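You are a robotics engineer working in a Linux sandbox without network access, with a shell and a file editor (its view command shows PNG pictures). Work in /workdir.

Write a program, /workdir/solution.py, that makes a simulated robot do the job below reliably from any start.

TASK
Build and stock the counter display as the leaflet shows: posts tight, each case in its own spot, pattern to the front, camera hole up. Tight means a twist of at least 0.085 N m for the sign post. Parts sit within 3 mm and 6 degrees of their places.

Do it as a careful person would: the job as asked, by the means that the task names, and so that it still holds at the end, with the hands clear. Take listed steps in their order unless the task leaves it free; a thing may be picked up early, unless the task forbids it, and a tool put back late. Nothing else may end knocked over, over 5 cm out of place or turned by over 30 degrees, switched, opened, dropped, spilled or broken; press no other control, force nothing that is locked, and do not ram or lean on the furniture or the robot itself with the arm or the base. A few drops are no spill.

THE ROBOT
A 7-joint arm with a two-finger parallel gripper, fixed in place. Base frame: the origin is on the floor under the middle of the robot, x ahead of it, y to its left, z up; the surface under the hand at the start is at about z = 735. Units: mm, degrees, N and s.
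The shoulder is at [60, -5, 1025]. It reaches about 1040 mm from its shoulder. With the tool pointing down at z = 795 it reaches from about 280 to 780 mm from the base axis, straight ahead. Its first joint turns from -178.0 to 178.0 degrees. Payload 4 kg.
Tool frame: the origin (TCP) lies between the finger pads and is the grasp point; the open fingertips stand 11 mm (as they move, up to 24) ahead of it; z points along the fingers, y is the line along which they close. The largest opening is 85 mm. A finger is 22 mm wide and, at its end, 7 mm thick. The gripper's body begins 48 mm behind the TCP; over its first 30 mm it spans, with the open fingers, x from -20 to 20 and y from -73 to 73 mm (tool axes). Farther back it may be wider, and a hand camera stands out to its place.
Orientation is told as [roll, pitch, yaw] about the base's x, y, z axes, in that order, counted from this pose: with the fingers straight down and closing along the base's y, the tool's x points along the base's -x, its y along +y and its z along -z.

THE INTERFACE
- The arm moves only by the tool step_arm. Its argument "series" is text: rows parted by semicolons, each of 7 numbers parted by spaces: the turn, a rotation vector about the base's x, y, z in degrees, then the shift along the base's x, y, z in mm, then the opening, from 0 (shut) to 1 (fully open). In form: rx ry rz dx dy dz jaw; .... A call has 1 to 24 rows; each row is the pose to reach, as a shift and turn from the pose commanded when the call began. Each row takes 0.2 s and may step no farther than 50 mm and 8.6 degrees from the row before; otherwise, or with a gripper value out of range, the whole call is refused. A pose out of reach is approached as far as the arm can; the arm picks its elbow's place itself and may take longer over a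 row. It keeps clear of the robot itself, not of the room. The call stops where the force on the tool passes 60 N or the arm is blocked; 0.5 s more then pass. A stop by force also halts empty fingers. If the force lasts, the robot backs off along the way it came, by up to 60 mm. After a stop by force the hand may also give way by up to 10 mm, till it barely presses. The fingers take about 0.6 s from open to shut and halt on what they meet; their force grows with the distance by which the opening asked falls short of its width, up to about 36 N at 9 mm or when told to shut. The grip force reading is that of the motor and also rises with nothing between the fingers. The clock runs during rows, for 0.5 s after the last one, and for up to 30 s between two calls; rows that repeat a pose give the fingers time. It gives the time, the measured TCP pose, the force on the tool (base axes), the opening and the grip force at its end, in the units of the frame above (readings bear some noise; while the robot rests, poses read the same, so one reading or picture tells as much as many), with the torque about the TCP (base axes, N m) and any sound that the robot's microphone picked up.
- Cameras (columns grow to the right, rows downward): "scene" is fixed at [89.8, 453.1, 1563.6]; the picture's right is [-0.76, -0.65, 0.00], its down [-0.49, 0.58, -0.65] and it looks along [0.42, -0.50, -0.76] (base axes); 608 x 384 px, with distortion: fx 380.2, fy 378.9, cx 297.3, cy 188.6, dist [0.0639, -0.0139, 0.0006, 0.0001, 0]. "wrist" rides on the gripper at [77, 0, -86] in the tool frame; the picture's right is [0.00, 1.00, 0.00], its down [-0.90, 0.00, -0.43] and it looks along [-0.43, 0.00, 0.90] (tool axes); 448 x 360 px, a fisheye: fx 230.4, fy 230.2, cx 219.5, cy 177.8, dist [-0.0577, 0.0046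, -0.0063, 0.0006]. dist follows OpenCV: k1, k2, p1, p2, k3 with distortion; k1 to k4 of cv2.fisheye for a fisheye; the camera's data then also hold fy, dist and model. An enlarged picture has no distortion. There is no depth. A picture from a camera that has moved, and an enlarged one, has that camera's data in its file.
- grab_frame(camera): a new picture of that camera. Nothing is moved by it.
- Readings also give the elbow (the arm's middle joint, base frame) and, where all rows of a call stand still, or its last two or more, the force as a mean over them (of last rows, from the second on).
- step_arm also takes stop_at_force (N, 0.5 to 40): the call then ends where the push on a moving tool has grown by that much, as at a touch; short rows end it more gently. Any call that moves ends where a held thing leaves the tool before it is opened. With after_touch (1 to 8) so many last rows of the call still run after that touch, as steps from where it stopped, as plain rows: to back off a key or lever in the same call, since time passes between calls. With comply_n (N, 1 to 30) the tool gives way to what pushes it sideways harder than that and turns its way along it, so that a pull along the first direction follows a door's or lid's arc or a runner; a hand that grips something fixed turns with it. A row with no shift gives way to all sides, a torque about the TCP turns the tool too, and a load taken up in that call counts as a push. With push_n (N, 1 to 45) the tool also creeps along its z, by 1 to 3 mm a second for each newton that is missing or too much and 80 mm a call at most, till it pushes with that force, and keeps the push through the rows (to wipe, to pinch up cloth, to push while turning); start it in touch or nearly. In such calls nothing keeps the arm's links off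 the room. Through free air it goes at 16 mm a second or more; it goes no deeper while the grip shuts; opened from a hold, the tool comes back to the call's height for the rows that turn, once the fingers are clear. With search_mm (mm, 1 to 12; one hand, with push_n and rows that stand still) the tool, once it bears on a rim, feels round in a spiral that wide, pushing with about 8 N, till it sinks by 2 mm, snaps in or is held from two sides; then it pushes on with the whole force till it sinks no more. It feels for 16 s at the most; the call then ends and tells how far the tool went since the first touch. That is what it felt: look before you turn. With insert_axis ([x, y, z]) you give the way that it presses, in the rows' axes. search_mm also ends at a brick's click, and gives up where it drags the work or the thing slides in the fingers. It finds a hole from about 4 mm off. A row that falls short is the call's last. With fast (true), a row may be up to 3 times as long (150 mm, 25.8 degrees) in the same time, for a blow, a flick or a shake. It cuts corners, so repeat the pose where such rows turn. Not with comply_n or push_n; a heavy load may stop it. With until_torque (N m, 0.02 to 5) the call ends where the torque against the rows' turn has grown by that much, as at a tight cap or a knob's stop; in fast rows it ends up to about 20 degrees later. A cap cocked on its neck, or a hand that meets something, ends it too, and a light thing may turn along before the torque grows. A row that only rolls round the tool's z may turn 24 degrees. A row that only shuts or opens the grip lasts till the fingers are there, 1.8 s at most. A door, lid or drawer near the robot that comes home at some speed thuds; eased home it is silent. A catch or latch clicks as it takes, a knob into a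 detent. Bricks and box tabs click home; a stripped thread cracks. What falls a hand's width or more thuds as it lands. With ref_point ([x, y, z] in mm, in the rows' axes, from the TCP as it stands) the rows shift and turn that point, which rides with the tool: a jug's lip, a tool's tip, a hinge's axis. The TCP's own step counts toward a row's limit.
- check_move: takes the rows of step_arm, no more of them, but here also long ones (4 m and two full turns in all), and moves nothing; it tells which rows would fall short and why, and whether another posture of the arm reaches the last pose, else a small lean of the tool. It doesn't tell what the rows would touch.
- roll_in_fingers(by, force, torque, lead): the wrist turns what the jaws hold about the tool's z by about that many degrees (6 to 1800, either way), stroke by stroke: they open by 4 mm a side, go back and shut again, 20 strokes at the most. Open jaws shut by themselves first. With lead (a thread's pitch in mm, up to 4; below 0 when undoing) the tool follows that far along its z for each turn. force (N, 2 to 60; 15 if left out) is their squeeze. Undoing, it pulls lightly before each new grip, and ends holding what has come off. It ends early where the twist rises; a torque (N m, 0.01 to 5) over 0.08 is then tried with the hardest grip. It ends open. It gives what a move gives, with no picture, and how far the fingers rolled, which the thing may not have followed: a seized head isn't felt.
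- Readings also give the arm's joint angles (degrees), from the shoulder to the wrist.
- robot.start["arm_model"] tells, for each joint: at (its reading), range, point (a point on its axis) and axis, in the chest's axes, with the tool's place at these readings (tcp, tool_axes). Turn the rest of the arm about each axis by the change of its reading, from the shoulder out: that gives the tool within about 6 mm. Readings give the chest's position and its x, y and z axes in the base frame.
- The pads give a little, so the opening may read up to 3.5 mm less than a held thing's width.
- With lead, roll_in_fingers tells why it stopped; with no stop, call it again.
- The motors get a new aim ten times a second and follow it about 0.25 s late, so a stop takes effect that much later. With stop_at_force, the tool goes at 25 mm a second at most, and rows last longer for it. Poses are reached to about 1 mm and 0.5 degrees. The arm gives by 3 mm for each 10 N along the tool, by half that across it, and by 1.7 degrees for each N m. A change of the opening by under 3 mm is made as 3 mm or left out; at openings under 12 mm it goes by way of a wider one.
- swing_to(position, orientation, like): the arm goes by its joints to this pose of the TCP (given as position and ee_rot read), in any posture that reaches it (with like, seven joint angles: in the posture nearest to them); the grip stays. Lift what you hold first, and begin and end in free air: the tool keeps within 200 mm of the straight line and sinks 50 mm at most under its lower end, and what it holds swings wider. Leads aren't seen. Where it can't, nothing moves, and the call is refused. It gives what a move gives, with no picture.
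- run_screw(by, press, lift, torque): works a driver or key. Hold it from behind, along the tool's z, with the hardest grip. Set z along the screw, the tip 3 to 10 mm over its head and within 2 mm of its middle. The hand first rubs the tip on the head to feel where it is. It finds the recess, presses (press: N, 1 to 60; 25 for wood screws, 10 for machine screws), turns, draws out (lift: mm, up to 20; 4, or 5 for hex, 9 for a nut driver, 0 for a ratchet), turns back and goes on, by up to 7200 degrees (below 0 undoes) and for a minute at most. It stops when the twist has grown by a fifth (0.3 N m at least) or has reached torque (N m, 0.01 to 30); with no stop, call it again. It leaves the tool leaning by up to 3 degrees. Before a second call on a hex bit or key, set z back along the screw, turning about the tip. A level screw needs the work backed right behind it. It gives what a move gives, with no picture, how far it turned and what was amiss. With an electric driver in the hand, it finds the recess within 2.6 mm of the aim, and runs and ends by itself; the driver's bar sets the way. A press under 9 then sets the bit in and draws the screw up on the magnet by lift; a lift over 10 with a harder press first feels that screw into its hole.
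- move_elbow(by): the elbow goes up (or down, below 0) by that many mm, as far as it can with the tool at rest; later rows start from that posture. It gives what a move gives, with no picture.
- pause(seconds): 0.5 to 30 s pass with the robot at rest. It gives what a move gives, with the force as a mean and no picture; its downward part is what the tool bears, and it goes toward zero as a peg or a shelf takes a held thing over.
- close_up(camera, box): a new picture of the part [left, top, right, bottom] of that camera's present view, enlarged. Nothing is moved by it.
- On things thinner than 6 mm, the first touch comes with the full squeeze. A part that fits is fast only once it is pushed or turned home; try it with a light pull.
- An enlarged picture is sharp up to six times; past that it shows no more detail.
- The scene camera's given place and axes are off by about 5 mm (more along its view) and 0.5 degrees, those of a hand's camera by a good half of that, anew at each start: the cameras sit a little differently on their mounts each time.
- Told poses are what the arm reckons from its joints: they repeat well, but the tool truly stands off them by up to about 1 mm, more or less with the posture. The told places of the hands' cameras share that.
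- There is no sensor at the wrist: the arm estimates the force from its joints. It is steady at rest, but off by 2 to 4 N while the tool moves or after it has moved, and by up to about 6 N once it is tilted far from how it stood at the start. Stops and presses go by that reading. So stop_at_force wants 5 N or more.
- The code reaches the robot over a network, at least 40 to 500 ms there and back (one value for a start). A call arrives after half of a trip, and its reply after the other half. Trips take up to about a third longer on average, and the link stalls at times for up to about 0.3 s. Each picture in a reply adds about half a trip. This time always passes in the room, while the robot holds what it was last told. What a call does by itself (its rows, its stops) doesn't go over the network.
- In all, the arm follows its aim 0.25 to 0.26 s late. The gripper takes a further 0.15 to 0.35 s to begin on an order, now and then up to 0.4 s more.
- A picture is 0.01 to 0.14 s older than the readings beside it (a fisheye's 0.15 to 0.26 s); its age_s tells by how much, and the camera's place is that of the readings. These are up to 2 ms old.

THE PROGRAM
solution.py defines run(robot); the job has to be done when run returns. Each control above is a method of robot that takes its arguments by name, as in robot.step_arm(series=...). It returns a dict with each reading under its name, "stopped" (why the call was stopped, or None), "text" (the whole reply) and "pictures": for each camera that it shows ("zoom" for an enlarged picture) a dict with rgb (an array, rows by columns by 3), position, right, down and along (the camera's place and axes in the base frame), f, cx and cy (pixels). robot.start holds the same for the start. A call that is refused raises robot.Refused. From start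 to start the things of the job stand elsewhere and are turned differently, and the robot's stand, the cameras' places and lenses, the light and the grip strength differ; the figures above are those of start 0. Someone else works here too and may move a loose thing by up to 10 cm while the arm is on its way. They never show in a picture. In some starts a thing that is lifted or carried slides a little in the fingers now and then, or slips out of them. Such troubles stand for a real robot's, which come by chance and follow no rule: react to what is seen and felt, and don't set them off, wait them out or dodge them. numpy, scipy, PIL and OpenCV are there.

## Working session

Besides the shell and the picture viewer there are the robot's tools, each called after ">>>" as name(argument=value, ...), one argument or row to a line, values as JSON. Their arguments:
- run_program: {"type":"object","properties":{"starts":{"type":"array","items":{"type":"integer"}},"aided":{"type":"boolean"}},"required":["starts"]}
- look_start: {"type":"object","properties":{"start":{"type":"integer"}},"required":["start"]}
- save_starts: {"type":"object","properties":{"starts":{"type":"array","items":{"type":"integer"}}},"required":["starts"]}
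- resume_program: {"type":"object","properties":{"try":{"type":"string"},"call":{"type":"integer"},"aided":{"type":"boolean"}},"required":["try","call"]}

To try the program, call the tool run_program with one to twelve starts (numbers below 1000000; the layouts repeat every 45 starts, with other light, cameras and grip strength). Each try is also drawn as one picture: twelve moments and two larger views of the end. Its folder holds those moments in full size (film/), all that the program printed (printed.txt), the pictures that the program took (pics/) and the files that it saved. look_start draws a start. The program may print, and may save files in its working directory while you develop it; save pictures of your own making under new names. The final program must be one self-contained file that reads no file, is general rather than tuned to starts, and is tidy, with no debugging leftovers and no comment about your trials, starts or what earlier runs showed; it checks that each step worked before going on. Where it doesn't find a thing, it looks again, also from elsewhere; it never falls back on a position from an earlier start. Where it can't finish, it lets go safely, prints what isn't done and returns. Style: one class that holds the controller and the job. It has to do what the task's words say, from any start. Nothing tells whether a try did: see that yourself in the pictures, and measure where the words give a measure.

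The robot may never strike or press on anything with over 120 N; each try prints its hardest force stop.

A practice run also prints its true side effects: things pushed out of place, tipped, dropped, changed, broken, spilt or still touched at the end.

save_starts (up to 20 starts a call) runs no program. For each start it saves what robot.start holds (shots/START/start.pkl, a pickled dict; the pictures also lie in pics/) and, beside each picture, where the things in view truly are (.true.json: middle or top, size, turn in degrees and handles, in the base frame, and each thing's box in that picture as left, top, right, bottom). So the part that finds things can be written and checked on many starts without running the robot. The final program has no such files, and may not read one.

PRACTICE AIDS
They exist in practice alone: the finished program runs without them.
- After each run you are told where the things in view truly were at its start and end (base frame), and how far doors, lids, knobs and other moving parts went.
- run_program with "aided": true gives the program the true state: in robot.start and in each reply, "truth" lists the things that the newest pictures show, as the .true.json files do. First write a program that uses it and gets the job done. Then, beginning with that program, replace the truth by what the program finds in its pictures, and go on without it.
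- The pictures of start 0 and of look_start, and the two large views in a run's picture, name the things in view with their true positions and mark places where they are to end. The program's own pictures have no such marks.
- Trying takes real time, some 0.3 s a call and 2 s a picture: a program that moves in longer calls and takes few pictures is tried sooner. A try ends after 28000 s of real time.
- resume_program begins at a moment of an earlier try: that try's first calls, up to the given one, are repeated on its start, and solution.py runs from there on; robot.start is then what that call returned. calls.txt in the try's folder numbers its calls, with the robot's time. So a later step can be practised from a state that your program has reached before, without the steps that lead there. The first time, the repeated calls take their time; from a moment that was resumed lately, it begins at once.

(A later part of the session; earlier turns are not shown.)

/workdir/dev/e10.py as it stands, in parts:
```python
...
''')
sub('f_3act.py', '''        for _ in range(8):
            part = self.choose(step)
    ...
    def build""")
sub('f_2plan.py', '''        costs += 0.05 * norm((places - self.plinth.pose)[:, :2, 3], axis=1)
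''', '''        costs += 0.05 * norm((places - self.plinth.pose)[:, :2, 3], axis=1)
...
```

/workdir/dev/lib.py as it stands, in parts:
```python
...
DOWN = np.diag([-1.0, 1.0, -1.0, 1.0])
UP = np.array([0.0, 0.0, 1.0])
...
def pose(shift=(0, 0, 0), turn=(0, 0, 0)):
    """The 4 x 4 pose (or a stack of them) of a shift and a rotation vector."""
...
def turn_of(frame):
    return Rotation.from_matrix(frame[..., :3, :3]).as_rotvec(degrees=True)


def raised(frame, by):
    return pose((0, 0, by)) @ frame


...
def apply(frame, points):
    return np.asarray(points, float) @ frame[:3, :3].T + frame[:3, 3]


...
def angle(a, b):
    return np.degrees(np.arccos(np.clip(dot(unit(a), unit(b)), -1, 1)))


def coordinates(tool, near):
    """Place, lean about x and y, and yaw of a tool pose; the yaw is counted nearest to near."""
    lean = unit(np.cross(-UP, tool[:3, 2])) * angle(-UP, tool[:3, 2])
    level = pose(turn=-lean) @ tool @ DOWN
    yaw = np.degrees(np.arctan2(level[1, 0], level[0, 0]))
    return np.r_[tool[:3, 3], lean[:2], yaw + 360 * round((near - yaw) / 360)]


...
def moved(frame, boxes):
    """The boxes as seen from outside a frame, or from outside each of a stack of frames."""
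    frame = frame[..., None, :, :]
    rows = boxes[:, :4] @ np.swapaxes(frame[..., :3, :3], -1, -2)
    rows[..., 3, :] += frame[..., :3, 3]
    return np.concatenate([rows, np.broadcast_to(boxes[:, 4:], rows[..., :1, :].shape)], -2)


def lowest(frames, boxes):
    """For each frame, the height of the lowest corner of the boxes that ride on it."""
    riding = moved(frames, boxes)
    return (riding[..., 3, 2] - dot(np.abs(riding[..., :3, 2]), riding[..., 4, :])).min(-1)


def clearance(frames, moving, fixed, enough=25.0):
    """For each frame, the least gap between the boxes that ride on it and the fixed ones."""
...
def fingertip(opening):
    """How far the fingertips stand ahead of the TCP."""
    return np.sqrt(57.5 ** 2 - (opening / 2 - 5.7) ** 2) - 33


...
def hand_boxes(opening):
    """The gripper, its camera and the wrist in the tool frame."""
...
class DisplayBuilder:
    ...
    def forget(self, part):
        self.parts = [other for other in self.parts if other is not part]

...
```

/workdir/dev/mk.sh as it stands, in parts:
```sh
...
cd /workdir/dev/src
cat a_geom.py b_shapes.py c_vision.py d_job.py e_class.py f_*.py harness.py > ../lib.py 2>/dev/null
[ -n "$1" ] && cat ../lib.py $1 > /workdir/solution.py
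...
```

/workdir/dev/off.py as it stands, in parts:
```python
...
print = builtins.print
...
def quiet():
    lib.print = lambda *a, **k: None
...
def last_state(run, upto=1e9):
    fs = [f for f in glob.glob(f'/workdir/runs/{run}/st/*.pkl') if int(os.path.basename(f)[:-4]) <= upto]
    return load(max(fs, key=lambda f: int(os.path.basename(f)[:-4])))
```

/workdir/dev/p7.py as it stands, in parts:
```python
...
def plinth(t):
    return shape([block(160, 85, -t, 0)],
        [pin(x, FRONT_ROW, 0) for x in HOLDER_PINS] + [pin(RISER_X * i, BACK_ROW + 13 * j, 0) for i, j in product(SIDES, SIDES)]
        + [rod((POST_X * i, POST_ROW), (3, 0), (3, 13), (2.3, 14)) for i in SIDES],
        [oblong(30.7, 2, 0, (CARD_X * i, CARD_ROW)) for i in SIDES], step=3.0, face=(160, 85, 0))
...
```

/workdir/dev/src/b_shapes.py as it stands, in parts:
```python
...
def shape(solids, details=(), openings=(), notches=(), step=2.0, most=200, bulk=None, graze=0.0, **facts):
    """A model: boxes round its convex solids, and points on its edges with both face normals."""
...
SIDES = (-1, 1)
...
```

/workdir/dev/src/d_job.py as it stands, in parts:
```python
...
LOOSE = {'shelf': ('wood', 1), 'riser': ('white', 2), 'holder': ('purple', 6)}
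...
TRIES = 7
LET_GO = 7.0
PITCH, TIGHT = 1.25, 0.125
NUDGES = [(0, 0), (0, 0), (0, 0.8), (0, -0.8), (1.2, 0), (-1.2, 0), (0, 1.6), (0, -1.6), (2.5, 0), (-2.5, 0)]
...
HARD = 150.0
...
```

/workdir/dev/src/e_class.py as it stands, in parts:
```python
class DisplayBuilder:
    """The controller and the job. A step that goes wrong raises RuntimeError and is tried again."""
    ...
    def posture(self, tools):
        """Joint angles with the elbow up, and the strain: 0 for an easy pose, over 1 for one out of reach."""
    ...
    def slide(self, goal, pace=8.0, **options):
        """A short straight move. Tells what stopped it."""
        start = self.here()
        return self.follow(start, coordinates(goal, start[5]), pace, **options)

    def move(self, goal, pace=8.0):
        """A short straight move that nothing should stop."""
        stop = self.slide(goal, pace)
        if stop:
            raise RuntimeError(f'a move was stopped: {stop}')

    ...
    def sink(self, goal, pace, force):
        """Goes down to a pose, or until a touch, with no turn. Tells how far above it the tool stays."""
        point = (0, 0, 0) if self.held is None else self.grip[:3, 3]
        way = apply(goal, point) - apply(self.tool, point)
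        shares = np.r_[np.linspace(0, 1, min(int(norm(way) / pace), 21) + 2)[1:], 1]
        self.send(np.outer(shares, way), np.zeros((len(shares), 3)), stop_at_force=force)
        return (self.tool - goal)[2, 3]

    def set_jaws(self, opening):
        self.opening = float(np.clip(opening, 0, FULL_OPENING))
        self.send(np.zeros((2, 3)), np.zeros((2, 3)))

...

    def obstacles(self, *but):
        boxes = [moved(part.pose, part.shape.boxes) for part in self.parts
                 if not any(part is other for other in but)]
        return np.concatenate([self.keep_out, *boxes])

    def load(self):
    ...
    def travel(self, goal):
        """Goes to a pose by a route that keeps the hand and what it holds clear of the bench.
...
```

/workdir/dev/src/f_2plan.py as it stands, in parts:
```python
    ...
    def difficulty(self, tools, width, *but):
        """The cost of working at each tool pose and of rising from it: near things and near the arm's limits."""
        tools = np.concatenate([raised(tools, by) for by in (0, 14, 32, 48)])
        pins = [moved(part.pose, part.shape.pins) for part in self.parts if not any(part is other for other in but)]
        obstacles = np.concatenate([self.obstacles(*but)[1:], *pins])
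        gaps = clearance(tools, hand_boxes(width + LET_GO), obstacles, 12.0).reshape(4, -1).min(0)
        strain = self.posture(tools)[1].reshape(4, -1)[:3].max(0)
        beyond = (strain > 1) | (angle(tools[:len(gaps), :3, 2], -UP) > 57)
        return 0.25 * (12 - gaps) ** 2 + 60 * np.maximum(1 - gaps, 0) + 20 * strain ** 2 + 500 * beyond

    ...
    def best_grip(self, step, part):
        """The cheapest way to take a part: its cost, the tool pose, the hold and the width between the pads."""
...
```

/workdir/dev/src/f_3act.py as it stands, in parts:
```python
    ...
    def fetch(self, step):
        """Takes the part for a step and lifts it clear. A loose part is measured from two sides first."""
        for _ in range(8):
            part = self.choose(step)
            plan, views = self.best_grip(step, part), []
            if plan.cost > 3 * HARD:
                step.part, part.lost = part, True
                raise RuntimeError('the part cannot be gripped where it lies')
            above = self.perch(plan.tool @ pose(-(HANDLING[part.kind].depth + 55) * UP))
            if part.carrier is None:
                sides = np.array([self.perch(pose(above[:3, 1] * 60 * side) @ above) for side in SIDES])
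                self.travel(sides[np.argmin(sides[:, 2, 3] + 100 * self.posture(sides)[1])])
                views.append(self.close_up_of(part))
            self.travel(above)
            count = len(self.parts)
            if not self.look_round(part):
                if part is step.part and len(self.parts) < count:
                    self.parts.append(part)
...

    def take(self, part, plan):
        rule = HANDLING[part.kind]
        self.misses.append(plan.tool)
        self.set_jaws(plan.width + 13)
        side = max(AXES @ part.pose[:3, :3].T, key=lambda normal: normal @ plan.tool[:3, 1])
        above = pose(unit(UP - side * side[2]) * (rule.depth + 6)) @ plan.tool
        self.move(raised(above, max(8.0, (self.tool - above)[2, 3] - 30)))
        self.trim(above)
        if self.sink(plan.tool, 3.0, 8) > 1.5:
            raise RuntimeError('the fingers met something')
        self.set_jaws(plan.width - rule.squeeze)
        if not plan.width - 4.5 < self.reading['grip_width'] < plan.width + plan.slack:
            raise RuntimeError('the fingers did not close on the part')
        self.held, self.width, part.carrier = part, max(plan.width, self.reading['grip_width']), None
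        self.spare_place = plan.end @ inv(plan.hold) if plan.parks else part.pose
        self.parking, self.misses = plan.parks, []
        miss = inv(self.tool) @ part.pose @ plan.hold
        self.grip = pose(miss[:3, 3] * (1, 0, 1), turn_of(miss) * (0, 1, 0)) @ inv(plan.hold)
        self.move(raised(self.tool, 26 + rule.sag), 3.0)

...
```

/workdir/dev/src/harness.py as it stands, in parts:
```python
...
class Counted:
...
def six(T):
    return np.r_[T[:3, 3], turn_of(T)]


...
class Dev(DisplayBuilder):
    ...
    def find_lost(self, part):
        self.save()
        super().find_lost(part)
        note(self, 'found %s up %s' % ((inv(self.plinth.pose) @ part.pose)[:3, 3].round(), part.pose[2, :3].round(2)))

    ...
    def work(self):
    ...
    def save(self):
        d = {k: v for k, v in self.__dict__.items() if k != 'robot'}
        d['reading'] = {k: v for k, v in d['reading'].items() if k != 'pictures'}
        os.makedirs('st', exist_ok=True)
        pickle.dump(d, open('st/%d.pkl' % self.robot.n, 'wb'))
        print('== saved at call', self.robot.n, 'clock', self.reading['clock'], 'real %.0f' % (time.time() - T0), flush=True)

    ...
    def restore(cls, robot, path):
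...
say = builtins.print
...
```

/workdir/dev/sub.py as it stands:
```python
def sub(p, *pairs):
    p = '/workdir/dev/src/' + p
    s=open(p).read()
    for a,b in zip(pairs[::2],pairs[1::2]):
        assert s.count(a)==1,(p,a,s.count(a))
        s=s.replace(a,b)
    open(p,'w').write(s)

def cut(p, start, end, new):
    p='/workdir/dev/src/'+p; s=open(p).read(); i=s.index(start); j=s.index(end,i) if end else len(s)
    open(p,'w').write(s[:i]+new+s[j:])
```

```bash
cd /workdir/runs; for d in 03[0-9]_* 04[0-9]_*; do [ -f $d/log.txt ] || continue; n=$(grep -c "left the tool" $d/log.txt); dr=$(grep -c "NOTE DROP" $d/log.txt); nd=$(grep -h "not done" $d/printed.txt | cut -c1-60); [ "$dr" = 0 ] && echo "$d left=$n $(grep -h 'slipped out' $d/log.txt | cut -d: -f1 | tr '\n' ' ') | $(grep -h 'NOTE found' $d/log.txt | cut -c13-60 | head -2| tr '\n' ' ') $nd"; done | awk '$2!="left=0" || $0 !~ /\[\]/' | cut -c1-220; ls -d 03[0-9]_* 04[0-9]_* | wc -l
```

```text
032_start0 left=0  |  [-98. -48.  13.] up [ 0.    0.99 -0.16]  [-97. -16.   4.] up [ 0.   -0.29  0.96]  not done: [0, 1, 5, 7, 8, 11, 12, 14, 15, 17, 18] calls 1916
032_start13 left=2 holder riser  |  [-102.   28.  227.] up [-0.01  0.01 -1.  ]  [ 8. 71. 43.] up [-0.97 -0.23 -0.03]  not done: [2, 3, 4, 5, 6, 7, 8, 9, 10, 12, 13, 14, 15, 16, 1
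032_start2 left=3 holder holder holder  |  [-245. -122.  -19.] up [-0.01 -0.04  1.  ]  [-243.   28.   -5.] up [-0.   -1.   -0.05]  not done: [] calls 1129
032_start4 left=1 holder  |  [-203.   68.   -7.] up [-0.03  1.    0.03]  [  -2. -128.    8.] up [-0.    0.01 -1.  ]  not done: [] calls 1058
032_start6 left=0  |  [-100.   33.   79.] up [-0.  0.  1.]  [-100.   32.   85.] up [-0.  0.  1.]  not done: [12] calls 1268
032_start9 left=0  |  [ 1. 26. 79.] up [ 0. -0.  1.]  [98. 29. 77.] up [-0.01  0.01  1.  ]  not done: [0, 5, 7, 8, 9, 11, 12, 14, 15, 16] calls 2460
033_start1 left=2 holder  |  [83. 52. 17.] up [ 1.    0.01 -0.07]  [  88. -200.    6.] up [ 1.   -0.06  0.01]  not done: [1, 8, 10, 11, 15, 17, 19] calls 2289
033_start10 left=1 holder  |  [-240. -106.   -6.] up [-0.    1.   -0.01]  not done: [9, 16] calls 1491
033_start13 left=1 holder  |  [-210. -137.   -6.] up [-0.01  1.    0.02]  not done: [] calls 946
033_start14 left=1 card  |  [239. -71. -11.] up [ 0.   -0.01  1.  ]  not done: [] calls 1158
034_start13 left=1 holder  |  [-235.   63.  -17.] up [0. 0. 1.]  
034_start14 left=0  |  
034_start6 left=0  |  
035_start13 left=0  |  
035_start6 left=0  |  
039_start0 left=0  |  
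039_start2 left=0  |  
040_start46 left=0  |  [-399.   36.   92.] up [-0.86 -0.03 -0.51]  [106. -13. 155.] up [ 0.06 -0.14 -0.99]  not done: [16] calls 1109
040_start53 left=1 riser  |  [139. -52.   1.] up [ 0. -0.  1.]  [  2. -30.   7.] up [ 0.02 -0.07  1.  ]  not done: [13] calls 1081
040_start59 left=0  |  [ -0. -36.   7.] up [0.   0.44 0.9 ]  [-168.   -7.   64.] up [ 0.05 -0.9  -0.43]  not done: [9, 15, 16] calls 1390
040_start61 left=2  |  [-107.   99.    4.] up [-0. -0.  1.]  [-63.  12.  27.] up [ 0.99 -0.   -0.12]  not done: [0, 1, 2, 3, 4, 5, 6, 7, 8, 9, 10, 11, 12, 13, 14,
040_start63 left=3 riser holder card  |  [-132.   29.   10.] up [0.   1.   0.01]  [-21. 202. -24.] up [0. 0. 1.]  not done: [2, 3, 4, 5, 6, 7, 12, 13, 14, 16, 17, 19] calls 1
040_start64 left=0  |  [100. -39.   7.] up [0.01 0.17 0.99]  [ 97. -33.   7.] up [-0.03 -0.12  0.99]  not done: [16, 17] calls 1037
045_start46 left=3 riser card  |  [ 295. -109.   -8.] up [-0.01 -1.   -0.02]  [240. -18. -13.] up [-0.01 -0.03  1.  ]  not done: [2, 4, 5, 6, 7, 12, 13, 14] calls 645
045_start63 left=1 holder  |  [   1. -141.  -17.] up [0. 0. 1.]  not done: [] calls 887
046_start46 left=1 holder  |  [-98. -18.  10.] up [ 0.02 -1.   -0.01]  [-106.   -8.    0.] up [0.02 0.06 1.  ]  not done: [8, 10, 15, 17] calls 1290
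046_start49 left=0  |  [ 290. -245.  -18.] up [0. 0. 1.]  [-470.   10.   44.] up [-0.97  0.24 -0.03]  not done: [2, 3, 4, 5, 6, 7, 12, 13, 14, 15, 17] calls 948
046_start56 left=0  |  [240. -69. -11.] up [0.   0.02 1.  ]  [234. -21.  -8.] up [-0.09 -0.05  0.99]  not done: [19] calls 1009
79
```

```bash
cd /workdir/dev; cat off.py t37.py sub.py; cat src/main_drop.py src/main_x.py; ls ../runs/046_start46/st; for d in ../runs/03[6-8]_* ../runs/04[1-4]_*; do echo "$(basename $d) $(grep -h 'NOTE found' $d/log.txt | cut -c13-60 | head -4| tr '\n' ' ') $(grep -h 'not done' $d/printed.txt | cut -c1-50)"; done | cut -c1-260
```

```text
import sys, json, glob, pickle, os
sys.path.insert(0, '/workdir/dev')
import lib
from lib import *
import builtins
print = builtins.print
lib.print = builtins.print
class NoRobot:
    n = 0
def load(path):
    b = Dev.restore(NoRobot(), path); b.draw = False
    return b
def pic(path):
    d = json.load(open(path.replace('.png', '.json')))
    d['rgb'] = cv2.imread(path)[:, :, ::-1]
    return d
def view_of(b, path, width=85.0, wide=None):
    d = pic(path)
    v = b.as_view(d)
    if wide: tool = b.as_view(pic(wide)).told @ inv(b.mount)
    else: tool = v.told @ inv(b.mount)
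    v.tool = tool
    v.hand = moved(tool, hand_boxes(width))
    return v
def draw(b, v, members, change=np.eye(4), scale=2):
    im = cv2.resize(np.clip(v.image, 0, 255).astype(np.uint8)[:, :, ::-1], None, fx=scale, fy=scale, interpolation=cv2.INTER_CUBIC)
    P, T, _, _ = b.outline(v, members, change)
    if len(P) < 3: return im
    off, _, trust, gates = nearest_edges(v, P, T, 0.5, None)
    for u, ok in zip(project(v, P), (trust > 0) & (np.abs(off) < 0.8 * gates)):
        cv2.circle(im, tuple(int(round(((a + .5) * scale - .5) * 16)) for a in u), 14, (0, 255, 0) if ok else (0, 0, 255), -1, cv2.LINE_AA, 4)
    return im
def pic_of(run, call):
    d = '/workdir/runs/' + run
    looks = [int(l.split()[0]) for l in open(d + '/calls.txt') if 'close_up' in l or 'grab_frame' in l]
    files = sorted((f for f in glob.glob(d + '/pics/*.png') if not os.path.basename(f).startswith('000')), key=lambda f: int(os.path.basename(f).split('_')[0]))
    return files[looks.index(call)]
def quiet():
    lib.print = lambda *a, **k: None
def load_fit(path):
    """-> builder, views, members, record"""
    d = pickle.load(open(path, 'rb')); run = path.split('/')[-3]
    b = DisplayBuilder.__new__(DisplayBuilder); b.keep_out = d['keep_out']
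    members = [b.new_part(p['kind'], p['colour'], p['pose']) for p in d['members']]
    b.parts = [b.new_part(p['kind'], p['colour'], p['pose']) for p in d['parts']] + members
    views = []
    for v in d['views']:
        v = SimpleNamespace(**v, maps={})
        v.image = cv2.GaussianBlur(np.asarray(cv2.imread(pic_of(run, v.call))[:, :, ::-1], np.float32) / d.get('cast', np.float32(1)), (0, 0), 0.7); views.append(v)
    return b, views, members, d
def last_state(run, upto=1e9):
    fs = [f for f in glob.glob(f'/workdir/runs/{run}/st/*.pkl') if int(os.path.basename(f)[:-4]) <= upto]
    return load(max(fs, key=lambda f: int(os.path.basename(f)[:-4])))
from off import *
quiet()
for a in sys.argv[1:]:
    run,call=a.split(':'); b=last_state(run,int(call)); b.misses=[]
    step=next(s for s in b.steps if not s.done); part=step.part; part.lost=False; part.carrier=None; b.settle(part)
    p=b.best_grip(step,part)
    print(a,part.kind,(inv(b.plinth.pose)@part.pose)[:3,3].round(),(inv(b.plinth.pose)@part.pose)[:3,2].round(2),'cost %.0f'%p.cost,p.parks,p.hold[:3,3].round(),p.hold[:3,2].round(2))
    if p.parks:
        part.pose=p.end@inv(p.hold); part.parked=1; print('  parked',(inv(b.plinth.pose)@part.pose)[:3,3].round(),part.pose[2,:3].round(2)); p=b.best_grip(step,part); print('  then %.0f'%p.cost,p.parks,p.hold[:3,3].round(),p.hold[:3,2].round(2))
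def sub(p, *pairs):
    p = '/workdir/dev/src/' + p
    s=open(p).read()
    for a,b in zip(pairs[::2],pairs[1::2]):
        assert s.count(a)==1,(p,a,s.count(a))
        s=s.replace(a,b)
    open(p,'w').write(s)

def cut(p, start, end, new):
    p='/workdir/dev/src/'+p; s=open(p).read(); i=s.index(start); j=s.index(end,i) if end else len(s)
    open(p,'w').write(s[:i]+new+s[j:])


def run(robot):
    b = Dev(Counted(robot)); b.draw = False
    b.steps = b.steps[:LAST]
    try: b.build()
    except Exception as e:
        say('crashed at call', b.robot.n, repr(e)); print(traceback.format_exc())
    b.save()
    say('not done:', [k for k, s in enumerate(b.steps) if not s.done or s.part.lost], 'calls', b.robot.n)


LAST = 11
GROUPS = [(2, 3), (5, 6), (7,), (8,), (9,), (10,)]
SENDS = (1, 6)


def run(robot):
    b = DisplayBuilder(robot)
    def show(tag=''): say(tag, b.reading['text'][:520].replace('\n', ' | '))
    def go(*c):
        b.follow(b.here(), b.unwound(tool_pose(c)), 25.0); say(b.reading['position'], b.reading['joint angles'], b.reading['elbow'])
    b.rise_to(1120)
    go(321, 532, 1100, 0, 0, -45); b.command('move_elbow', by=150)
    go(173, 535, 1006, 0, 0, -135)
    go(26.7, 537, 975, -1.6, 7, -225)
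    go(36, 532, 925, -2.3, 6.8, -225)
    go(36, 532, 948, -2.3, 6.8, -225)
    go(36, 532, 973, -2.3, 6.8, -225)
    b.command('move_elbow', by=150); show('elbow')
    say(robot.check_move(series='2.9 0.2 0.5 165.6 -108.2 34.5 1')['text'])
    b.follow(b.here(), b.here() + (165, -108, 34, 0, 0, 0), 18.0); show('move')
    for d in ('10 0 0', '-10 0 0', '0 10 0', '0 -10 0', '0 0 10', '0 0 -10'):
        say(d, robot.check_move(series='0 0 0 %s 1' % d)['text'])
    for by in (-20, 40):
        b.command('move_elbow', by=by); say(b.reading['joint angles'], b.reading['elbow'])
1051.pkl
1096.pkl
1133.pkl
1180.pkl
1211.pkl
124.pkl
1241.pkl
1290.pkl
159.pkl
196.pkl
234.pkl
272.pkl
29.pkl
308.pkl
333.pkl
466.pkl
541.pkl
59.pkl
666.pkl
723.pkl
732.pkl
733.pkl
776.pkl
780.pkl
806.pkl
834.pkl
862.pkl
897.pkl
92.pkl
924.pkl
952.pkl
987.pkl
994.pkl
036_start0  [241.  75.  -1.] up [-0.  0.  1.]  not done: [] calls 154
036_start1  [ 185. -102.   -3.] up [1.   0.   0.03]  [414. 127.   0.] up [0.99 0.   0.1 ]  [182. 159.  15.] up [ 1. -0. -0.]  [306. 150.  43.] up [ 0.97  0.   -0.24]  not done: [1] calls 235
036_start2  not done: [] calls 122
036_start3  not done: [] calls 108
036_start4  not done: [] calls 126
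036_start5  not done: [] calls 108
036_start6  not done: [] calls 119
036_start7  [214.  69.  -0.] up [ 0. -0.  1.]  not done: [] calls 135
037_start1  not done: [] calls 140
037_start2  [77. 51. 11.] up [ 1.   -0.   -0.01]  not done: [] calls 146
037_start3  not done: [] calls 112
037_start4  not done: [1] calls 215
037_start5  not done: [] calls 120
037_start8  [87. 66.  9.] up [ 1. -0. -0.]  [87. 64.  9.] up [ 1.   -0.   -0.01]  [87. 64. 10.] up [ 1.    0.   -0.01]  [87. 64. 10.] up [ 1.   -0.   -0.01]  not done: [1] calls 221
038_start0  [  41. -128.   -8.] up [-0.06  0.92  0.39]  [-18.  72.  16.] up [ 0.   -1.   -0.07]  [ 98. -55.   1.] up [-0.    0.01  1.  ]  [212. -59.  11.] up [-0.01  1.   -0.  ]  not done: [] calls 891
038_start16  [ 349. -141.  -18.] up [0. 0. 1.]  [-229. -185.  -18.] up [0. 0. 1.]  [100.  29.  70.] up [-0.    0.01  1.  ]  [-171. -139.   -6.] up [-0.01 -1.    0.01]  not done: [] calls 718
038_start17  [-153.  -35.   25.] up [ 1. -0. -0.]  [135.  -0.   2.] up [-0.01 -0.    1.  ]  [-199.  197.  -24.] up [0. 0. 1.]  [-139.  -78.    0.] up [-0.01 -0.    1.  ]  not done: [] calls 755
038_start18  [ 259. -131.  -17.] up [0. 0. 1.]  [-0. 28. 64.] up [-0.03  0.01  1.  ]  [-101.  -60.    0.] up [ 0.   -0.02  1.  ]  [-94. -90.  -7.] up [0.01 1.   0.07]  not done: [10] calls 1059
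038_start2  [ 1. 29. 64.] up [0.02 0.01 1.  ]  [ 2. 29. 63.] up [-0.02 -0.    1.  ]  [ 1. 29. 64.] up [-0.02  0.01  1.  ]  [-2. 27. 70.] up [-0. -0.  1.]  not done: [] calls 909
038_start8  [-0. 27. 64.] up [-0.02  0.02  1.  ]  [100. -54.   0.] up [ 0. -0.  1.]  [-100.  -30.   -0.] up [ 0. -0.  1.]  [-181.  195.  -24.] up [0. 0. 1.]  not done: [] calls 752
041_start53  
042_start53  
043_start53  
044_start53  grep: ../runs/041_start53/log.txt: No such file or directory
grep: ../runs/042_start53/log.txt: No such file or directory
grep: ../runs/043_start53/log.txt: No such file or directory
grep: ../runs/044_start53/log.txt: No such file or directory
```

```bash
cd /workdir/dev; cp -r src /workdir/dev/src_bak13; cat > e11.py <<'EOF'
from sub import *
sub('e_class.py', '''    def obstacles(self, *but):
        boxes = [moved(part.pose, part.shape.boxes) for part in self.parts
                 if not any(part is other for other in but)]
        return np.concatenate([self.keep_out, *boxes])
''', '''    def obstacles(self, *but, pins=False):
        """The boxes of the bench and of all that stands on it but some parts. The bench comes first."""
        parts = [part for part in self.parts if not any(part is other for other in but)]
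        boxes = [moved(part.pose, part.shape.boxes) for part in parts]
        return np.concatenate([self.keep_out, *boxes, *(moved(part.pose, part.shape.pins) for part in parts if pins)])
''')
sub('f_2plan.py', '''        pins = [moved(part.pose, part.shape.pins) for part in self.parts if not any(part is other for other in but)]
        obstacles = np.concatenate([self.obstacles(*but)[1:], *pins])
''', '''        obstacles = self.obstacles(*but, pins=True)[1:]
''')
open('/workdir/dev/src/f_2plan.py','a').write('''
    def drag_ways(self, part):
        """The free ways, forward and then sideways, by which a part can slide on what it lies on; the best first."""
        obstacles, lifted = self.obstacles(part, pins=True)[1:], raised(part.pose, 4)
        on_deck = lowest(part.pose, part.shape.boxes) > self.deck - 4
        ways = []
        for sideways, forward in product(SIDES, SIDES):
            shifts = np.array(list(product(forward * np.arange(0, 80, 3), sideways * np.arange(0, 300, 15))))
            shifts = pose(shifts @ self.plinth.pose[:3, 1::-1].T)
            gaps = clearance(shifts @ lifted, part.shape.boxes, obstacles, 3.0).reshape(-1, 20)
            gaps[:, 0] = np.minimum.accumulate(gaps[:, 0] - min(gaps[0, 0], 0))
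            gaps = np.minimum.accumulate(gaps, 1).ravel()
            middles = (inv(self.plinth.pose) @ shifts @ part.pose @ pose(part.shape.corners.mean(0)))[:, :2, 3]
            stays = (np.abs(middles) < np.subtract(self.plinth.shape.face[:2], 12)).all(1) | (not on_deck)
            ways += [(norm(shifts[k, :3, 3]) - 10 * gaps[k], np.array([np.eye(4), shifts[k - k % 20], shifts[k]]))
                     for k in np.flatnonzero((gaps > -1.5) & stays)]
        return [way for _, way in sorted(ways, key=lambda way: way[0])]

    def best_drag(self, part):
        """The tool poses that drag a part, by two fingertips on its top, to where it can be gripped."""
        size, corners = np.ptp(part.shape.corners, axis=0), apply(part.pose, part.shape.corners)
        across, along = sorted(np.argsort(np.abs(part.pose[2, :3]))[:2], key=lambda axis: size[axis])
        top = pose((*corners.mean(0)[:2], corners[:, 2].max()), np.degrees(np.arctan2(*part.pose[1::-1, along])) * UP)
        width, ends = size[across], both_ways(0.3 * size[along])
        grips = np.array([top @ pose((end, 0, -13), (0, lean, 0)) @ pose(fingertip(width) * UP, yaw * UP) @ DOWN
                          for end, lean, yaw in product(ends, both_ways(15, 30), (0, 180))])
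        touches = np.array([top @ pose((0, -edge * np.sign(lean), 0), (lean, 0, 0))
                            @ pose((0, 11 * np.sign(lean), fingertip(DRAG_OPENING)), yaw * UP) @ DOWN
                            for lean in both_ways(10, 20, 30, 40, 50) for edge in (0, width / 2 - 5) for yaw in (90, 270)])
        hand, obstacles = hand_boxes(DRAG_OPENING), self.obstacles(part, pins=True)

        def tolls(tools):
            tools = np.concatenate([raised(tools, 5) @ pose(-back * UP) for back in (0, 20, 40)])
            gaps, strain = clearance(tools, hand, obstacles, 10.0), self.posture(tools)[1]
            return np.where((gaps > 2) & (strain < 1), 10 - gaps + 5 * strain, np.inf).reshape(3, -1).max(0)

        touches = touches[np.isfinite(tolls(touches))]
        for way in self.drag_ways(part) if len(touches) else ():
            if norm(way[-1, :3, 3]) > 8 and self.difficulty(way[-1] @ grips, width + 4, part).min() < 15:
                shifts = np.concatenate([np.linspace(a, b, 8) for a, b in zip(way, way[1:])])
                costs = np.max([tolls(shift @ touches) for shift in shifts], 0) + 0.05 * angle(touches[:, :3, 2], -UP)
                if np.isfinite(costs.min()):
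                    return way @ touches[costs.argmin()]
        raise RuntimeError('the part cannot be gripped where it lies')
''')
sub('d_job.py', 'LET_GO = 7.0\n', 'LET_GO, DRAG_OPENING = 7.0, 30.0\n')
sub('f_3act.py', '''    def take(self, part, plan):
''', '''    def drag(self, part):
        """Drags a part out of a tight place, and finds it again."""
        way = self.best_drag(part)
        self.set_jaws(DRAG_OPENING)
        self.travel(raised(way[0], 5) @ pose(-40 * UP))
        self.move(raised(way[0], 5), 5.0)
        self.sink(raised(way[0], -6), 1.0, 5)
        pressed = self.tool @ inv(way[0])
        for corner in way[1:]:
            if self.slide(raised(corner, pressed[2, 3] - 1.5), 4.0, stop_at_force=14):
                break
        part.pose, part.lost = pose((self.tool - way[0])[:3, 3] * (1, 1, 0)) @ part.pose, True
        self.move(raised(self.tool, 7), 3.0)
        self.move(self.tool @ pose(-40 * UP), 5.0)
        self.find_lost(part)

    def take(self, part, plan):
''')
EOF
python e11.py; ./mk.sh; cat > t45.py <<'EOF'
from off import *
import time
quiet()
for a in sys.argv[1:]:
    run,call=a.split(':'); b=last_state(run,int(call)); b.misses=[]
    P=inv(b.plinth.pose)
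    for part in b.parts:
        if part.kind in LOOSE and part.carrier is None and part is not b.held and np.all(np.abs((P@part.pose)[:2,3])<(170,90)):
            step=next(s for s in b.steps if not s.done and s.kind==part.kind)
            print(a,part.kind,six(P@part.pose),'cost',b.best_grip(step,part).cost)
            t=time.time()
            try: way=b.best_drag(part)
            except RuntimeError as e: print(e); continue
            print(time.time()-t); print(np.array([coordinates(P@w,0) for w in way]))
            part.pose=way[-1]@inv(way[0])@part.pose
            p=b.best_grip(step,part); print('after',p.cost,p.parks)
EOF
python t45.py 046_start46:466 046_start46:1290 038_start18:2000; sed -n 330,336p ../runs/046_start46/calls.txt | cut -c1-100
```

```text
046_start46:466 holder [-97.49 -18.51   9.61 -90.75  -4.06   2.56] cost 3515.666787927344
the part cannot be gripped where it lies
046_start46:1290 holder [-105.87   -9.43    0.21   -0.87   -4.86 -178.66] cost 1532.0349008843093
the part cannot be gripped where it lies
330 970.5 s step_arm
331 973.3 s step_arm
332 975.4 s step_arm
333 977.6 s step_arm
334 979.1 s step_arm
335 982.3 s step_arm
336 982.6 s close_up
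```

```bash
cd /workdir/dev; cat > t46.py <<'EOF'
from off import *
quiet()
b=last_state('046_start46',466); P=inv(b.plinth.pose)
part=[p for p in b.parts if p.kind=='holder' and p.carrier is None and abs((P@p.pose)[0,3]+97)<5 and abs((P@p.pose)[1,3]+18)<5][0]
print(apply(P@part.pose,part.shape.corners))
ways=b.drag_ways(part); print(len(ways))
for w in ways[:400:10]: print((P[:3,:3]@w[-1,:3,3]).round(),end=' ')
print([ (p.kind,(P@p.pose)[:3,3].round()) for p in b.parts if p.kind in('holder','riser','shelf')])
EOF
python t46.py; grep -n "found\|fit#" ../runs/046_start46/log.txt | sed -n '/\[33[0-9]\]\|\[34[0-9]\]/p' | tail -5 | cut -c1-200; ls ../runs/046_start46/film
```

```text
[[-144.86  -21.83   20.74]
 [-146.77    4.1    20.36]
 [-144.45  -22.15   -3.05]
 [-146.36    3.78   -3.43]
 [ -50.53  -14.88   22.27]
 [ -52.43   11.05   21.89]
 [ -50.12  -15.19   -1.53]
 [ -52.03   10.73   -1.91]]
73
[0. 0. 0.] [-15.  -3.   0.] [-30.  -6.   0.] [60.  0. -0.] [75. -6. -0.] [135.  -0.   0.] [150.  -6.  -0.] [210.  -6.  -0.] [('riser', array([-150.,   28.,   -0.])), ('riser', array([151.,  28.,   0.])), ('shelf', array([-1., 28., 60.])), ('holder', array([100.,  27.,  70.])), ('holder', array([-97., -19.,  10.])), ('holder', array([-103.,  -32.,   43.])), ('holder', array([-240.,   28.,  -18.])), ('holder', array([-0., 27., 70.])), ('holder', array([-101.,   27.,   70.]))]
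293:   [342] fit#196 holder 0.92 d=[ 0.64 -0.47  0.15  0.    0.   -0.09] -> [462.75 326.77 828.22  -0.    -0.01 -45.84]
296:   [344] fit#197 plinth 0.98 d=[-0.24 -0.31 -0.23  0.   -0.    0.04] -> [373.28 378.96 758.22   0.    -0.   -45.56]
297:   [345] fit#198 holder 0.88 d=[ 1.55 -0.1   0.13  0.    0.    0.  ] -> [392.6  398.08 828.4    0.    -0.   -45.28]
300:   [347] fit#199 plinth 0.95 d=[ 0.52  0.56  0.12  0.   -0.01  0.03] -> [374.05 378.98 758.56  -0.    -0.01 -45.53]
301:   [348] fit#200 holder 0.99 d=[-0.29 -1.5   0.12  0.   -0.    0.05] -> [322.92 469.97 828.82  -0.    -0.01 -45.81]
00_0s.png
01_42s.png
02_95s.png
03_182s.png
04_477s.png
05_655s.png
06_1012s.png
07_1392s.png
08_1711s.png
09_2014s.png
10_2479s.png
11_2878s.png
```

```bash
cd /workdir/dev; cat > e12.py <<'EOF'
from sub import *
cut('f_2plan.py', '    def drag_ways(self, part):', '    def best_drag', '''    def drag_ways(self, part, top):
        """The free ways by which a part can slide, forward and square to the plinth and then sideways. Best first."""
        obstacles, lifted = self.obstacles(part, pins=True)[1:], raised(part.pose, 4)
        overlap = min(clearance(lifted[None], part.shape.boxes, obstacles)[0], 0)
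        on_deck = lowest(part.pose, part.shape.boxes) > self.deck - 6
        askew = (turn_of(inv(self.plinth.pose) @ top)[2] + 45) % 90 - 45
        ways = []
        for turn, sideways, forward in product((0, -askew), SIDES, SIDES):
            shifts = np.array(list(product(forward * np.arange(0, 80, 3), sideways * np.arange(0, 300, 15))))
            shifts = pose(shifts @ self.plinth.pose[:3, 1::-1].T) @ top @ pose(turn=turn * UP) @ inv(top)
            gaps = clearance(shifts @ lifted, part.shape.boxes, obstacles, 3.0).reshape(-1, 20)
            gaps[:, 0] = np.minimum.accumulate(gaps[:, 0] - overlap)
            gaps = np.minimum.accumulate(gaps, 1).ravel()
            places = (inv(self.plinth.pose) @ shifts @ top)[:, :2, 3]
            stays = (np.abs(places) < np.subtract(self.plinth.shape.face[:2], 8)).all(1) | (not on_deck)
            lengths = norm((shifts @ top - top)[:, :3, 3], axis=1)
            ways += [(lengths[k] - 10 * gaps[k], np.array([np.eye(4), shifts[k - k % 20], shifts[k]]))
                     for k in np.flatnonzero((gaps > -1.5) & stays & (lengths > 8))]
        return [way for _, way in sorted(ways, key=lambda way: way[0])]

''')
sub('f_2plan.py', 'self.drag_ways(part) if', 'self.drag_ways(part, top) if', "norm(way[-1, :3, 3]) > 8 and ", "")
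sub('d_job.py', '7.0, 30.0', '7.0, 40.0')
EOF
python e12.py; ./mk.sh; sed -i 's/b.misses=\[\]$/b.misses=[]; b.forget(b.held); b.held=None/' t45.py; python t45.py 046_start46:466 046_start46:1290 038_start18:2000; grep -n "left the\|track_down" ../runs/038_start18/log.txt | tail -3; ./lg.sh 038_start18 "fit#" | tail -30 | cut -c1-150
```

```text
046_start46:466 holder [-97.49 -18.51   9.61 -90.75  -4.06   2.56] cost 3474.914085074868
the part cannot be gripped where it lies
046_start46:1290 holder [-105.87   -9.43    0.21   -0.87   -4.86 -178.66] cost 1532.0349008843093
0.6116757392883301
[[-105.37  -25.93   50.32   49.99    1.1    91.26]
 [-105.37  -28.93   50.32   49.99    1.1    91.26]
 [-150.37  -28.93   50.32   49.99    1.1    91.26]]
after 73.66816056019461 False
538:=== step 8 holder purple track_down
564:=== step 9 holder purple track_down
631:=== step 10 holder purple track_down
 sank, left 21.9 F [0.0, -0.4, 3.1]
 NOTE caught 27
 sank, left 27.3 F [-0.4, -0.1, 2.1]
 NOTE caught 20
 sank, left 19.8 F [-0.3, 0.1, 3.0]
 NOTE caught 26
 sank, left 26.0 F [-0.6, -0.2, 2.0]
 NOTE caught 15
 sank, left 15.0 F [-1.0, -0.3, 2.9]
 NOTE caught 18
 sank, left 18.1 F [-0.9, 0.5, 3.0]
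 [1023] step_arm stopped: stopped in row 17: FORCE [343.7, 279.1, 829.1] [-1.2, 0.2, 3.0]
 NOTE caught 8
 sank, left 7.7 F [-1.2, 0.2, 3.0]
 let go at [ 1.03 -125.26 30.38 49.77 61.21 -46.7 ] F [-1.2, 0.2, 3.0]
=== step 9 holder purple check
 inspected holder [-0.37 -1.15 0.2 0. 0. 0.1 ] on plinth [ -0.37 -31.15 0.2 0. 0. 0.1 ]
=== step 8 holder purple check
 inspected holder [ 0.26 0.97 1.34 0.06 0.39 -0.03] on plinth [-100.14 -29.03 1.34 0.06 0.39 -0.03]
=== step 7 holder purple check
 inspected holder [ 0.77 0.68 0.19 -0. 0. -0.26] on plinth [101.26 28.5 70.19 -0. 0. -0.6 ]
=== step 6 holder purple check
 inspected holder [ 1.41 0.29 0.39 -0. -0. 0.54] on plinth [ 1.5 28.7 70.39 -0. -0. 0.2 ]
=== step 5 holder purple check
 inspected holder [ 1.19 -0.42 0.51 -0. 0. 0.17] on plinth [-99.12 28.59 70.51 -0. 0. -0.17]
=== step 1 post None check
 inspected post [-0. 0. 0. 0. 0. -0.] on plinth [85. 71. 0. 0. 0. -0.]
=== step 0 post None check
 inspected post [-0. 0. 0. 0. -0. 0.] on plinth [-85. 71. 0. 0. -0. 0.]
Not done: step 11 (holder)
```

```bash
cd /workdir/dev; cat > t46.py <<'EOF'
from off import *
quiet()
b=last_state('046_start46',466); P=inv(b.plinth.pose); b.forget(b.held); b.held=None; self=b
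part=[p for p in b.parts if p.kind=='holder' and p.carrier is None and abs((P@p.pose)[0,3]+97)<5 and abs((P@p.pose)[1,3]+18)<5][0]
size, corners = np.ptp(part.shape.corners, axis=0), apply(part.pose, part.shape.corners)
across, along = sorted(np.argsort(np.abs(part.pose[2, :3]))[:2], key=lambda axis: size[axis])
top = pose((*corners.mean(0)[:2], corners[:, 2].max()), np.degrees(np.arctan2(*part.pose[1::-1, along])) * UP)
width=size[across]
hand, obstacles = hand_boxes(DRAG_OPENING), self.obstacles(part, pins=True)
for lean in (0,10,20,30,40,50):
  for edge in (0,8):
    for yaw in (90,270):
        t=top @ pose((0, -edge * np.sign(lean), 0), (lean, 0, 0)) @ pose((0, 11 * np.sign(lean), fingertip(DRAG_OPENING)), yaw * UP) @ DOWN
        tools=np.array([raised(t,5)@pose(-back*UP) for back in (0,20,40)])
        print(lean,edge,yaw,clearance(tools,hand,obstacles,10.),b.posture(tools)[1], b.posture(t)[0].round())
ways=b.drag_ways(part,top); print(len(ways))
for w in ways[:400:6]: print((P@w[-1]@top)[:2,3].round(),end=' ')
EOF
python t46.py
```

```text
0 0 90 [-5.55 -2.2  -2.2 ] [0.66 0.66 0.66] [ 62.  42.   0.  93.   0.  45. 167.]
0 0 270 [-9.03 -9.03 -4.86] [0. 0. 0.] [ 62.  42.   0.  93.   0.  45. -13.]
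0 8 90 [-5.55 -2.2  -2.2 ] [0.66 0.66 0.66] [ 62.  42.   0.  93.   0.  45. 167.]
0 8 270 [-9.03 -9.03 -4.86] [0. 0. 0.] [ 62.  42.   0.  93.   0.  45. -13.]
10 0 90 [-9.26 -7.62 -0.61] [0.36 0.38 0.39] [ 63.  39.   0. 102.   0.  29. 161.]
10 0 270 [-9.26 -7.62 -2.35] [0. 0. 0.] [ 63.  39.   0. 102.   0.  29. -19.]
10 8 90 [-1.55  0.23  2.07] [0.34 0.35 0.37] [ 63.  38.   0. 104.   0.  29. 161.]
10 8 270 [-2.35 -2.35 -2.35] [0. 0. 0.] [ 63.  38.   0. 104.   0.  29. -19.]
20 0 90 [-3.18 -2.51  2.8 ] [0.25 0.16 0.07] [ 65.  36.   0. 114.   0.  13. 139.]
20 0 270 [-3.18 -2.51  2.8 ] [0.25 0.16 0.07] [ 65.  36.   0. 114.   0.  13. -41.]
20 8 90 [4.79 4.98 9.77] [0.28 0.19 0.09] [ 65.  35.   0. 115.   0.  12. 137.]
20 8 270 [4.79 4.98 9.77] [0.28 0.19 0.09] [ 65.  35.   0. 115.   0.  12. -43.]
30 0 90 [2.01 2.01 9.71] [0.32 0.36 0.38] [ 67.  35.   0. 124.   0.  12.  33.]
30 0 270 [2.01 2.01 9.71] [0.32 0.36 0.38] [  67.   35.    0.  124.    0.   12. -147.]
30 8 90 [ 8.92  8.92 10.  ] [0.52 0.34 0.37] [ 68.  35.   0. 125.   0.  13.  30.]
30 8 270 [ 8.92  8.92 10.  ] [0.52 0.34 0.37] [  68.   35.    0.  125.    0.   13. -150.]
40 0 90 [ 5.8  5.8 10. ] [0.72 0.7  0.68] [ 70.  39.   0. 133.   0.  32.   6.]
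40 0 270 [ 5.8  5.8 10. ] [1.01 0.93 0.81] [  70.   39.    0.  133.    0.   32. -174.]
40 8 90 [10. 10. 10.] [0.72 0.7  0.68] [ 71.  39.   0. 134.   0.  33.   5.]
40 8 270 [10. 10. 10.] [1.06 0.98 0.86] [  71.   39.    0.  134.    0.   33. -175.]
50 0 90 [ 8.76  9.94 10.  ] [0.75 0.74 1.07] [ 74.  46.   0. 140.   0.  56.  -3.]
50 0 270 [ 8.76  9.94 10.  ] [1.24 1.23 1.23] [ 74.  46.   0. 140.   0.  56. 177.]
50 8 90 [10. 10. 10.] [0.75 0.74 1.48] [ 74.  47.   0. 141.   0.  57.  -4.]
50 8 270 [10. 10. 10.] [1.2  1.18 1.48] [ 74.  47.   0. 141.   0.  57. 176.]
65
[-83.  -6.] [-113.  -12.] [-128.  -12.] [-128.   -6.] [-53. -12.] [-8. -6.] [ -8. -12.] [37. -6.] [ 37. -12.] [82. -6.] [97. -6.] 
```

```bash
cd /workdir/dev; cat > e13.py <<'EOF'
from sub import *
sub('f_2plan.py', 'np.arange(0, 300, 15)', 'np.arange(0, 300, 7.5)', 'reshape(-1, 20)', 'reshape(-1, 40)', 'k % 20', 'k % 40', '0.3 * size[along]', '0.35 * size[along]', '.min() < 15:', '.min() < 25:')
sub('f_3act.py', '''            if plan.cost > 3 * HARD:
                step.part, part.lost = part, True
                raise RuntimeError('the part cannot be gripped where it lies')
''', '''            if plan.cost > 3 * HARD:
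                step.part, part.lost = part, True
                self.drag(part)
                continue
''')
EOF
python e13.py; ./mk.sh;  python t45.py 046_start46:466 046_start46:1290
cat > src/main_res.py <<'EOF'


def run(robot):
    b = Dev.restore(Counted(robot, AT), '/workdir/runs/%s/st/%d.pkl' % (RUN, AT))
    b.reading = robot.start
    b.steps = b.steps[:UPTO]
    try: DisplayBuilder.work(b)
    except Exception as e:
        say('crashed at call', b.robot.n, repr(e)); print(traceback.format_exc())
    b.save()
    say('not done:', [k for k, s in enumerate(b.steps) if not s.done or s.part.lost], 'calls', b.robot.n)


RUN, AT, UPTO = '046_start46', 333, 9
EOF
./mk.sh main_res.py; cat src/main_steps.py; head -3 ../runs/046_start46/calls.txt; sed -n 333p ../runs/046_start46/moves.txt
```

```text
046_start46:466 holder [-97.49 -18.51   9.61 -90.75  -4.06   2.56] cost 3474.914085074868
0.9657618999481201
[[ -97.4   -19.67   46.72   39.89    2.94   94.22]
 [ -97.4   -22.67   46.72   39.89    2.94   94.22]
 [-142.4   -22.67   46.72   39.89    2.94   94.22]]
after 316.88311646644206 True
046_start46:1290 holder [-105.87   -9.43    0.21   -0.87   -4.86 -178.66] cost 1532.0349008843093
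0.9722774028778076
[[-105.37  -25.93   50.32   49.99    1.1    91.26]
 [-105.37  -28.93   50.32   49.99    1.1    91.26]
 [-142.87  -28.93   50.32   49.99    1.1    91.26]]
after 182.60955767050413 True
def run(robot):
    b = Dev.restore(Counted(robot, CALL), '/workdir/runs/%s/st/%d.pkl' % (TRY, CALL)); b.draw = True
    for k, step in enumerate(b.steps):
        if step.part is not None and step.part.carrier is not None: continue
        if k >= UPTO: break
        print('=== step', k, step.kind, step.colour)
        try:
            if b.held is None: b.fetch(step)
            b.set_down(step)
            b.inspect(step)
        except Exception as e:
            say('step', k, step.kind, 'failed at call', b.robot.n, repr(e)); print(traceback.format_exc()); b.save(); return
        b.save(); say('step', k, 'ok', b.robot.n, end='; ')
1 1.2 s step_arm
2 9.1 s swing_to
3 11.5 s step_arm
333 step_arm 977.6 [274.4, 425.1, 862.3] [12.3, 0.0, -45.2] [0.4, -0.3, -1.4] 85.2 [50.0, 30.6, -22.6, 108.1, 29.0, 35.2, 43.5] 0.000 0.000 0.000 0.000 0.000 0.000 1.000 2
```

>>> resume_program(
  try="046_start46",
  call=333,
)

```text
start 46: the program ran to its end; ended at 2887 s after 567 calls; force stops 0; side effects: none; picture: runs/047_start46/film.png
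truly, at the start (base frame, mm): display plinth middle [371.0, 379.0, 756.0], turned -45.0 degrees; white riser middle [510.0, 52.0, 774.0], turned -52.0 degrees; white riser middle [397.0, 69.0, 774.0], turned 0.0 degrees; display shelf middle [260.0, 270.0, 749.0], turned -45.0 degrees; header sign middle [627.0, 133.0, 782.0], turned 45.0 degrees; yellow price card middle [493.0, 162.0, 770.0], turned -45.0 degrees; red offer card middle [529.0, 197.0, 770.0], turned -45.0 degrees; purple case holder middle [90.0, 425.0, 754.0], turned 125.0 degrees; teal wave phone case middle [92.0, 630.0, 822.0], turned -45.0 degrees; purple case holder middle [117.0, 465.0, 754.0], turned -45.0 degrees; orange dotted phone case middle [-15.0, 525.0, 822.0], turned -45.0 degrees; purple case holder middle [153.0, 501.0, 754.0], turned -45.0 degrees; yellow star phone case middle [128.0, 665.0, 822.0], turned -45.0 degrees; purple case holder middle [188.0, 536.0, 754.0], turned -45.0 degrees; white heart phone case middle [21.0, 560.0, 822.0], turned -45.0 degrees; purple case holder middle [224.0, 571.0, 754.0], turned -45.0 degrees
truly, at the end (base frame, mm): display plinth middle [372.0, 380.0, 756.0], turned -45.0 degrees; white riser middle [497.0, 292.0, 792.0], turned -45.0 degrees; white riser middle [287.0, 507.0, 792.0], turned 135.0 degrees; display shelf middle [392.0, 400.0, 827.0], turned 135.0 degrees; header sign middle [627.0, 133.0, 782.0], turned 45.0 degrees; yellow price card middle [493.0, 162.0, 770.0], turned -45.0 degrees; red offer card middle [529.0, 197.0, 770.0], turned -45.0 degrees; purple case holder middle [463.0, 328.0, 842.0], turned 134.0 degrees; teal wave phone case middle [92.0, 630.0, 822.0], turned -45.0 degrees; purple case holder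 middle [299.0, 447.0, 771.0], turned 139.0 degrees; orange dotted phone case middle [-15.0, 525.0, 822.0], turned -45.0 degrees; purple case holder middle [392.0, 400.0, 842.0], turned 135.0 degrees; yellow star phone case middle [128.0, 665.0, 822.0], turned -45.0 degrees; purple case holder middle [241.0, 368.0, 754.0], turned 135.0 degrees; white heart phone case middle [21.0, 560.0, 822.0], turned -45.0 degrees; purple case holder middle [316.0, 237.0, 754.0], turned -46.0 degrees
8 holder [344] found [-99.   8.  12.] up [0.01 1.   0.01]
8 holder [365] cost 168 parks [381] caught 15 [389] caught 6 [398] found [   0. -140.  -17.] up [0. 0. 1.] [403] cost 165 parks [425] caught 14 [433] caught 6
8 holder [528] cost 165 parks [541] caught 14 [549] caught 6 [558] found [   1. -140.  -17.] up [0. 0. 1.] [563] cost 165 parks [576] caught 15 [585] caught 6
8 holder [679] cost 165 parks [699] caught 14 [707] caught 6 [716] found [   2. -139.  -17.] up [0. 0. 1.] [721] cost 165 parks holder: the fingers did not close on the part
8 holder [743] cost 167 parks [760] caught 15 [768] caught 6 [777] found [  61. -141.  -17.] up [0. 0. 1.] [782] cost 165 parks [795] caught 15 [803] caught 6
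8 holder [815] found [  61. -140.  -17.] up [0. 0. 1.]
8 holder [837] cost 165 parks [856] caught 14 [865] cost 386 holder: there is no free route
8 holder holder: there is no free route
7 holder [881] caught 14
not done: [8] calls 900
```

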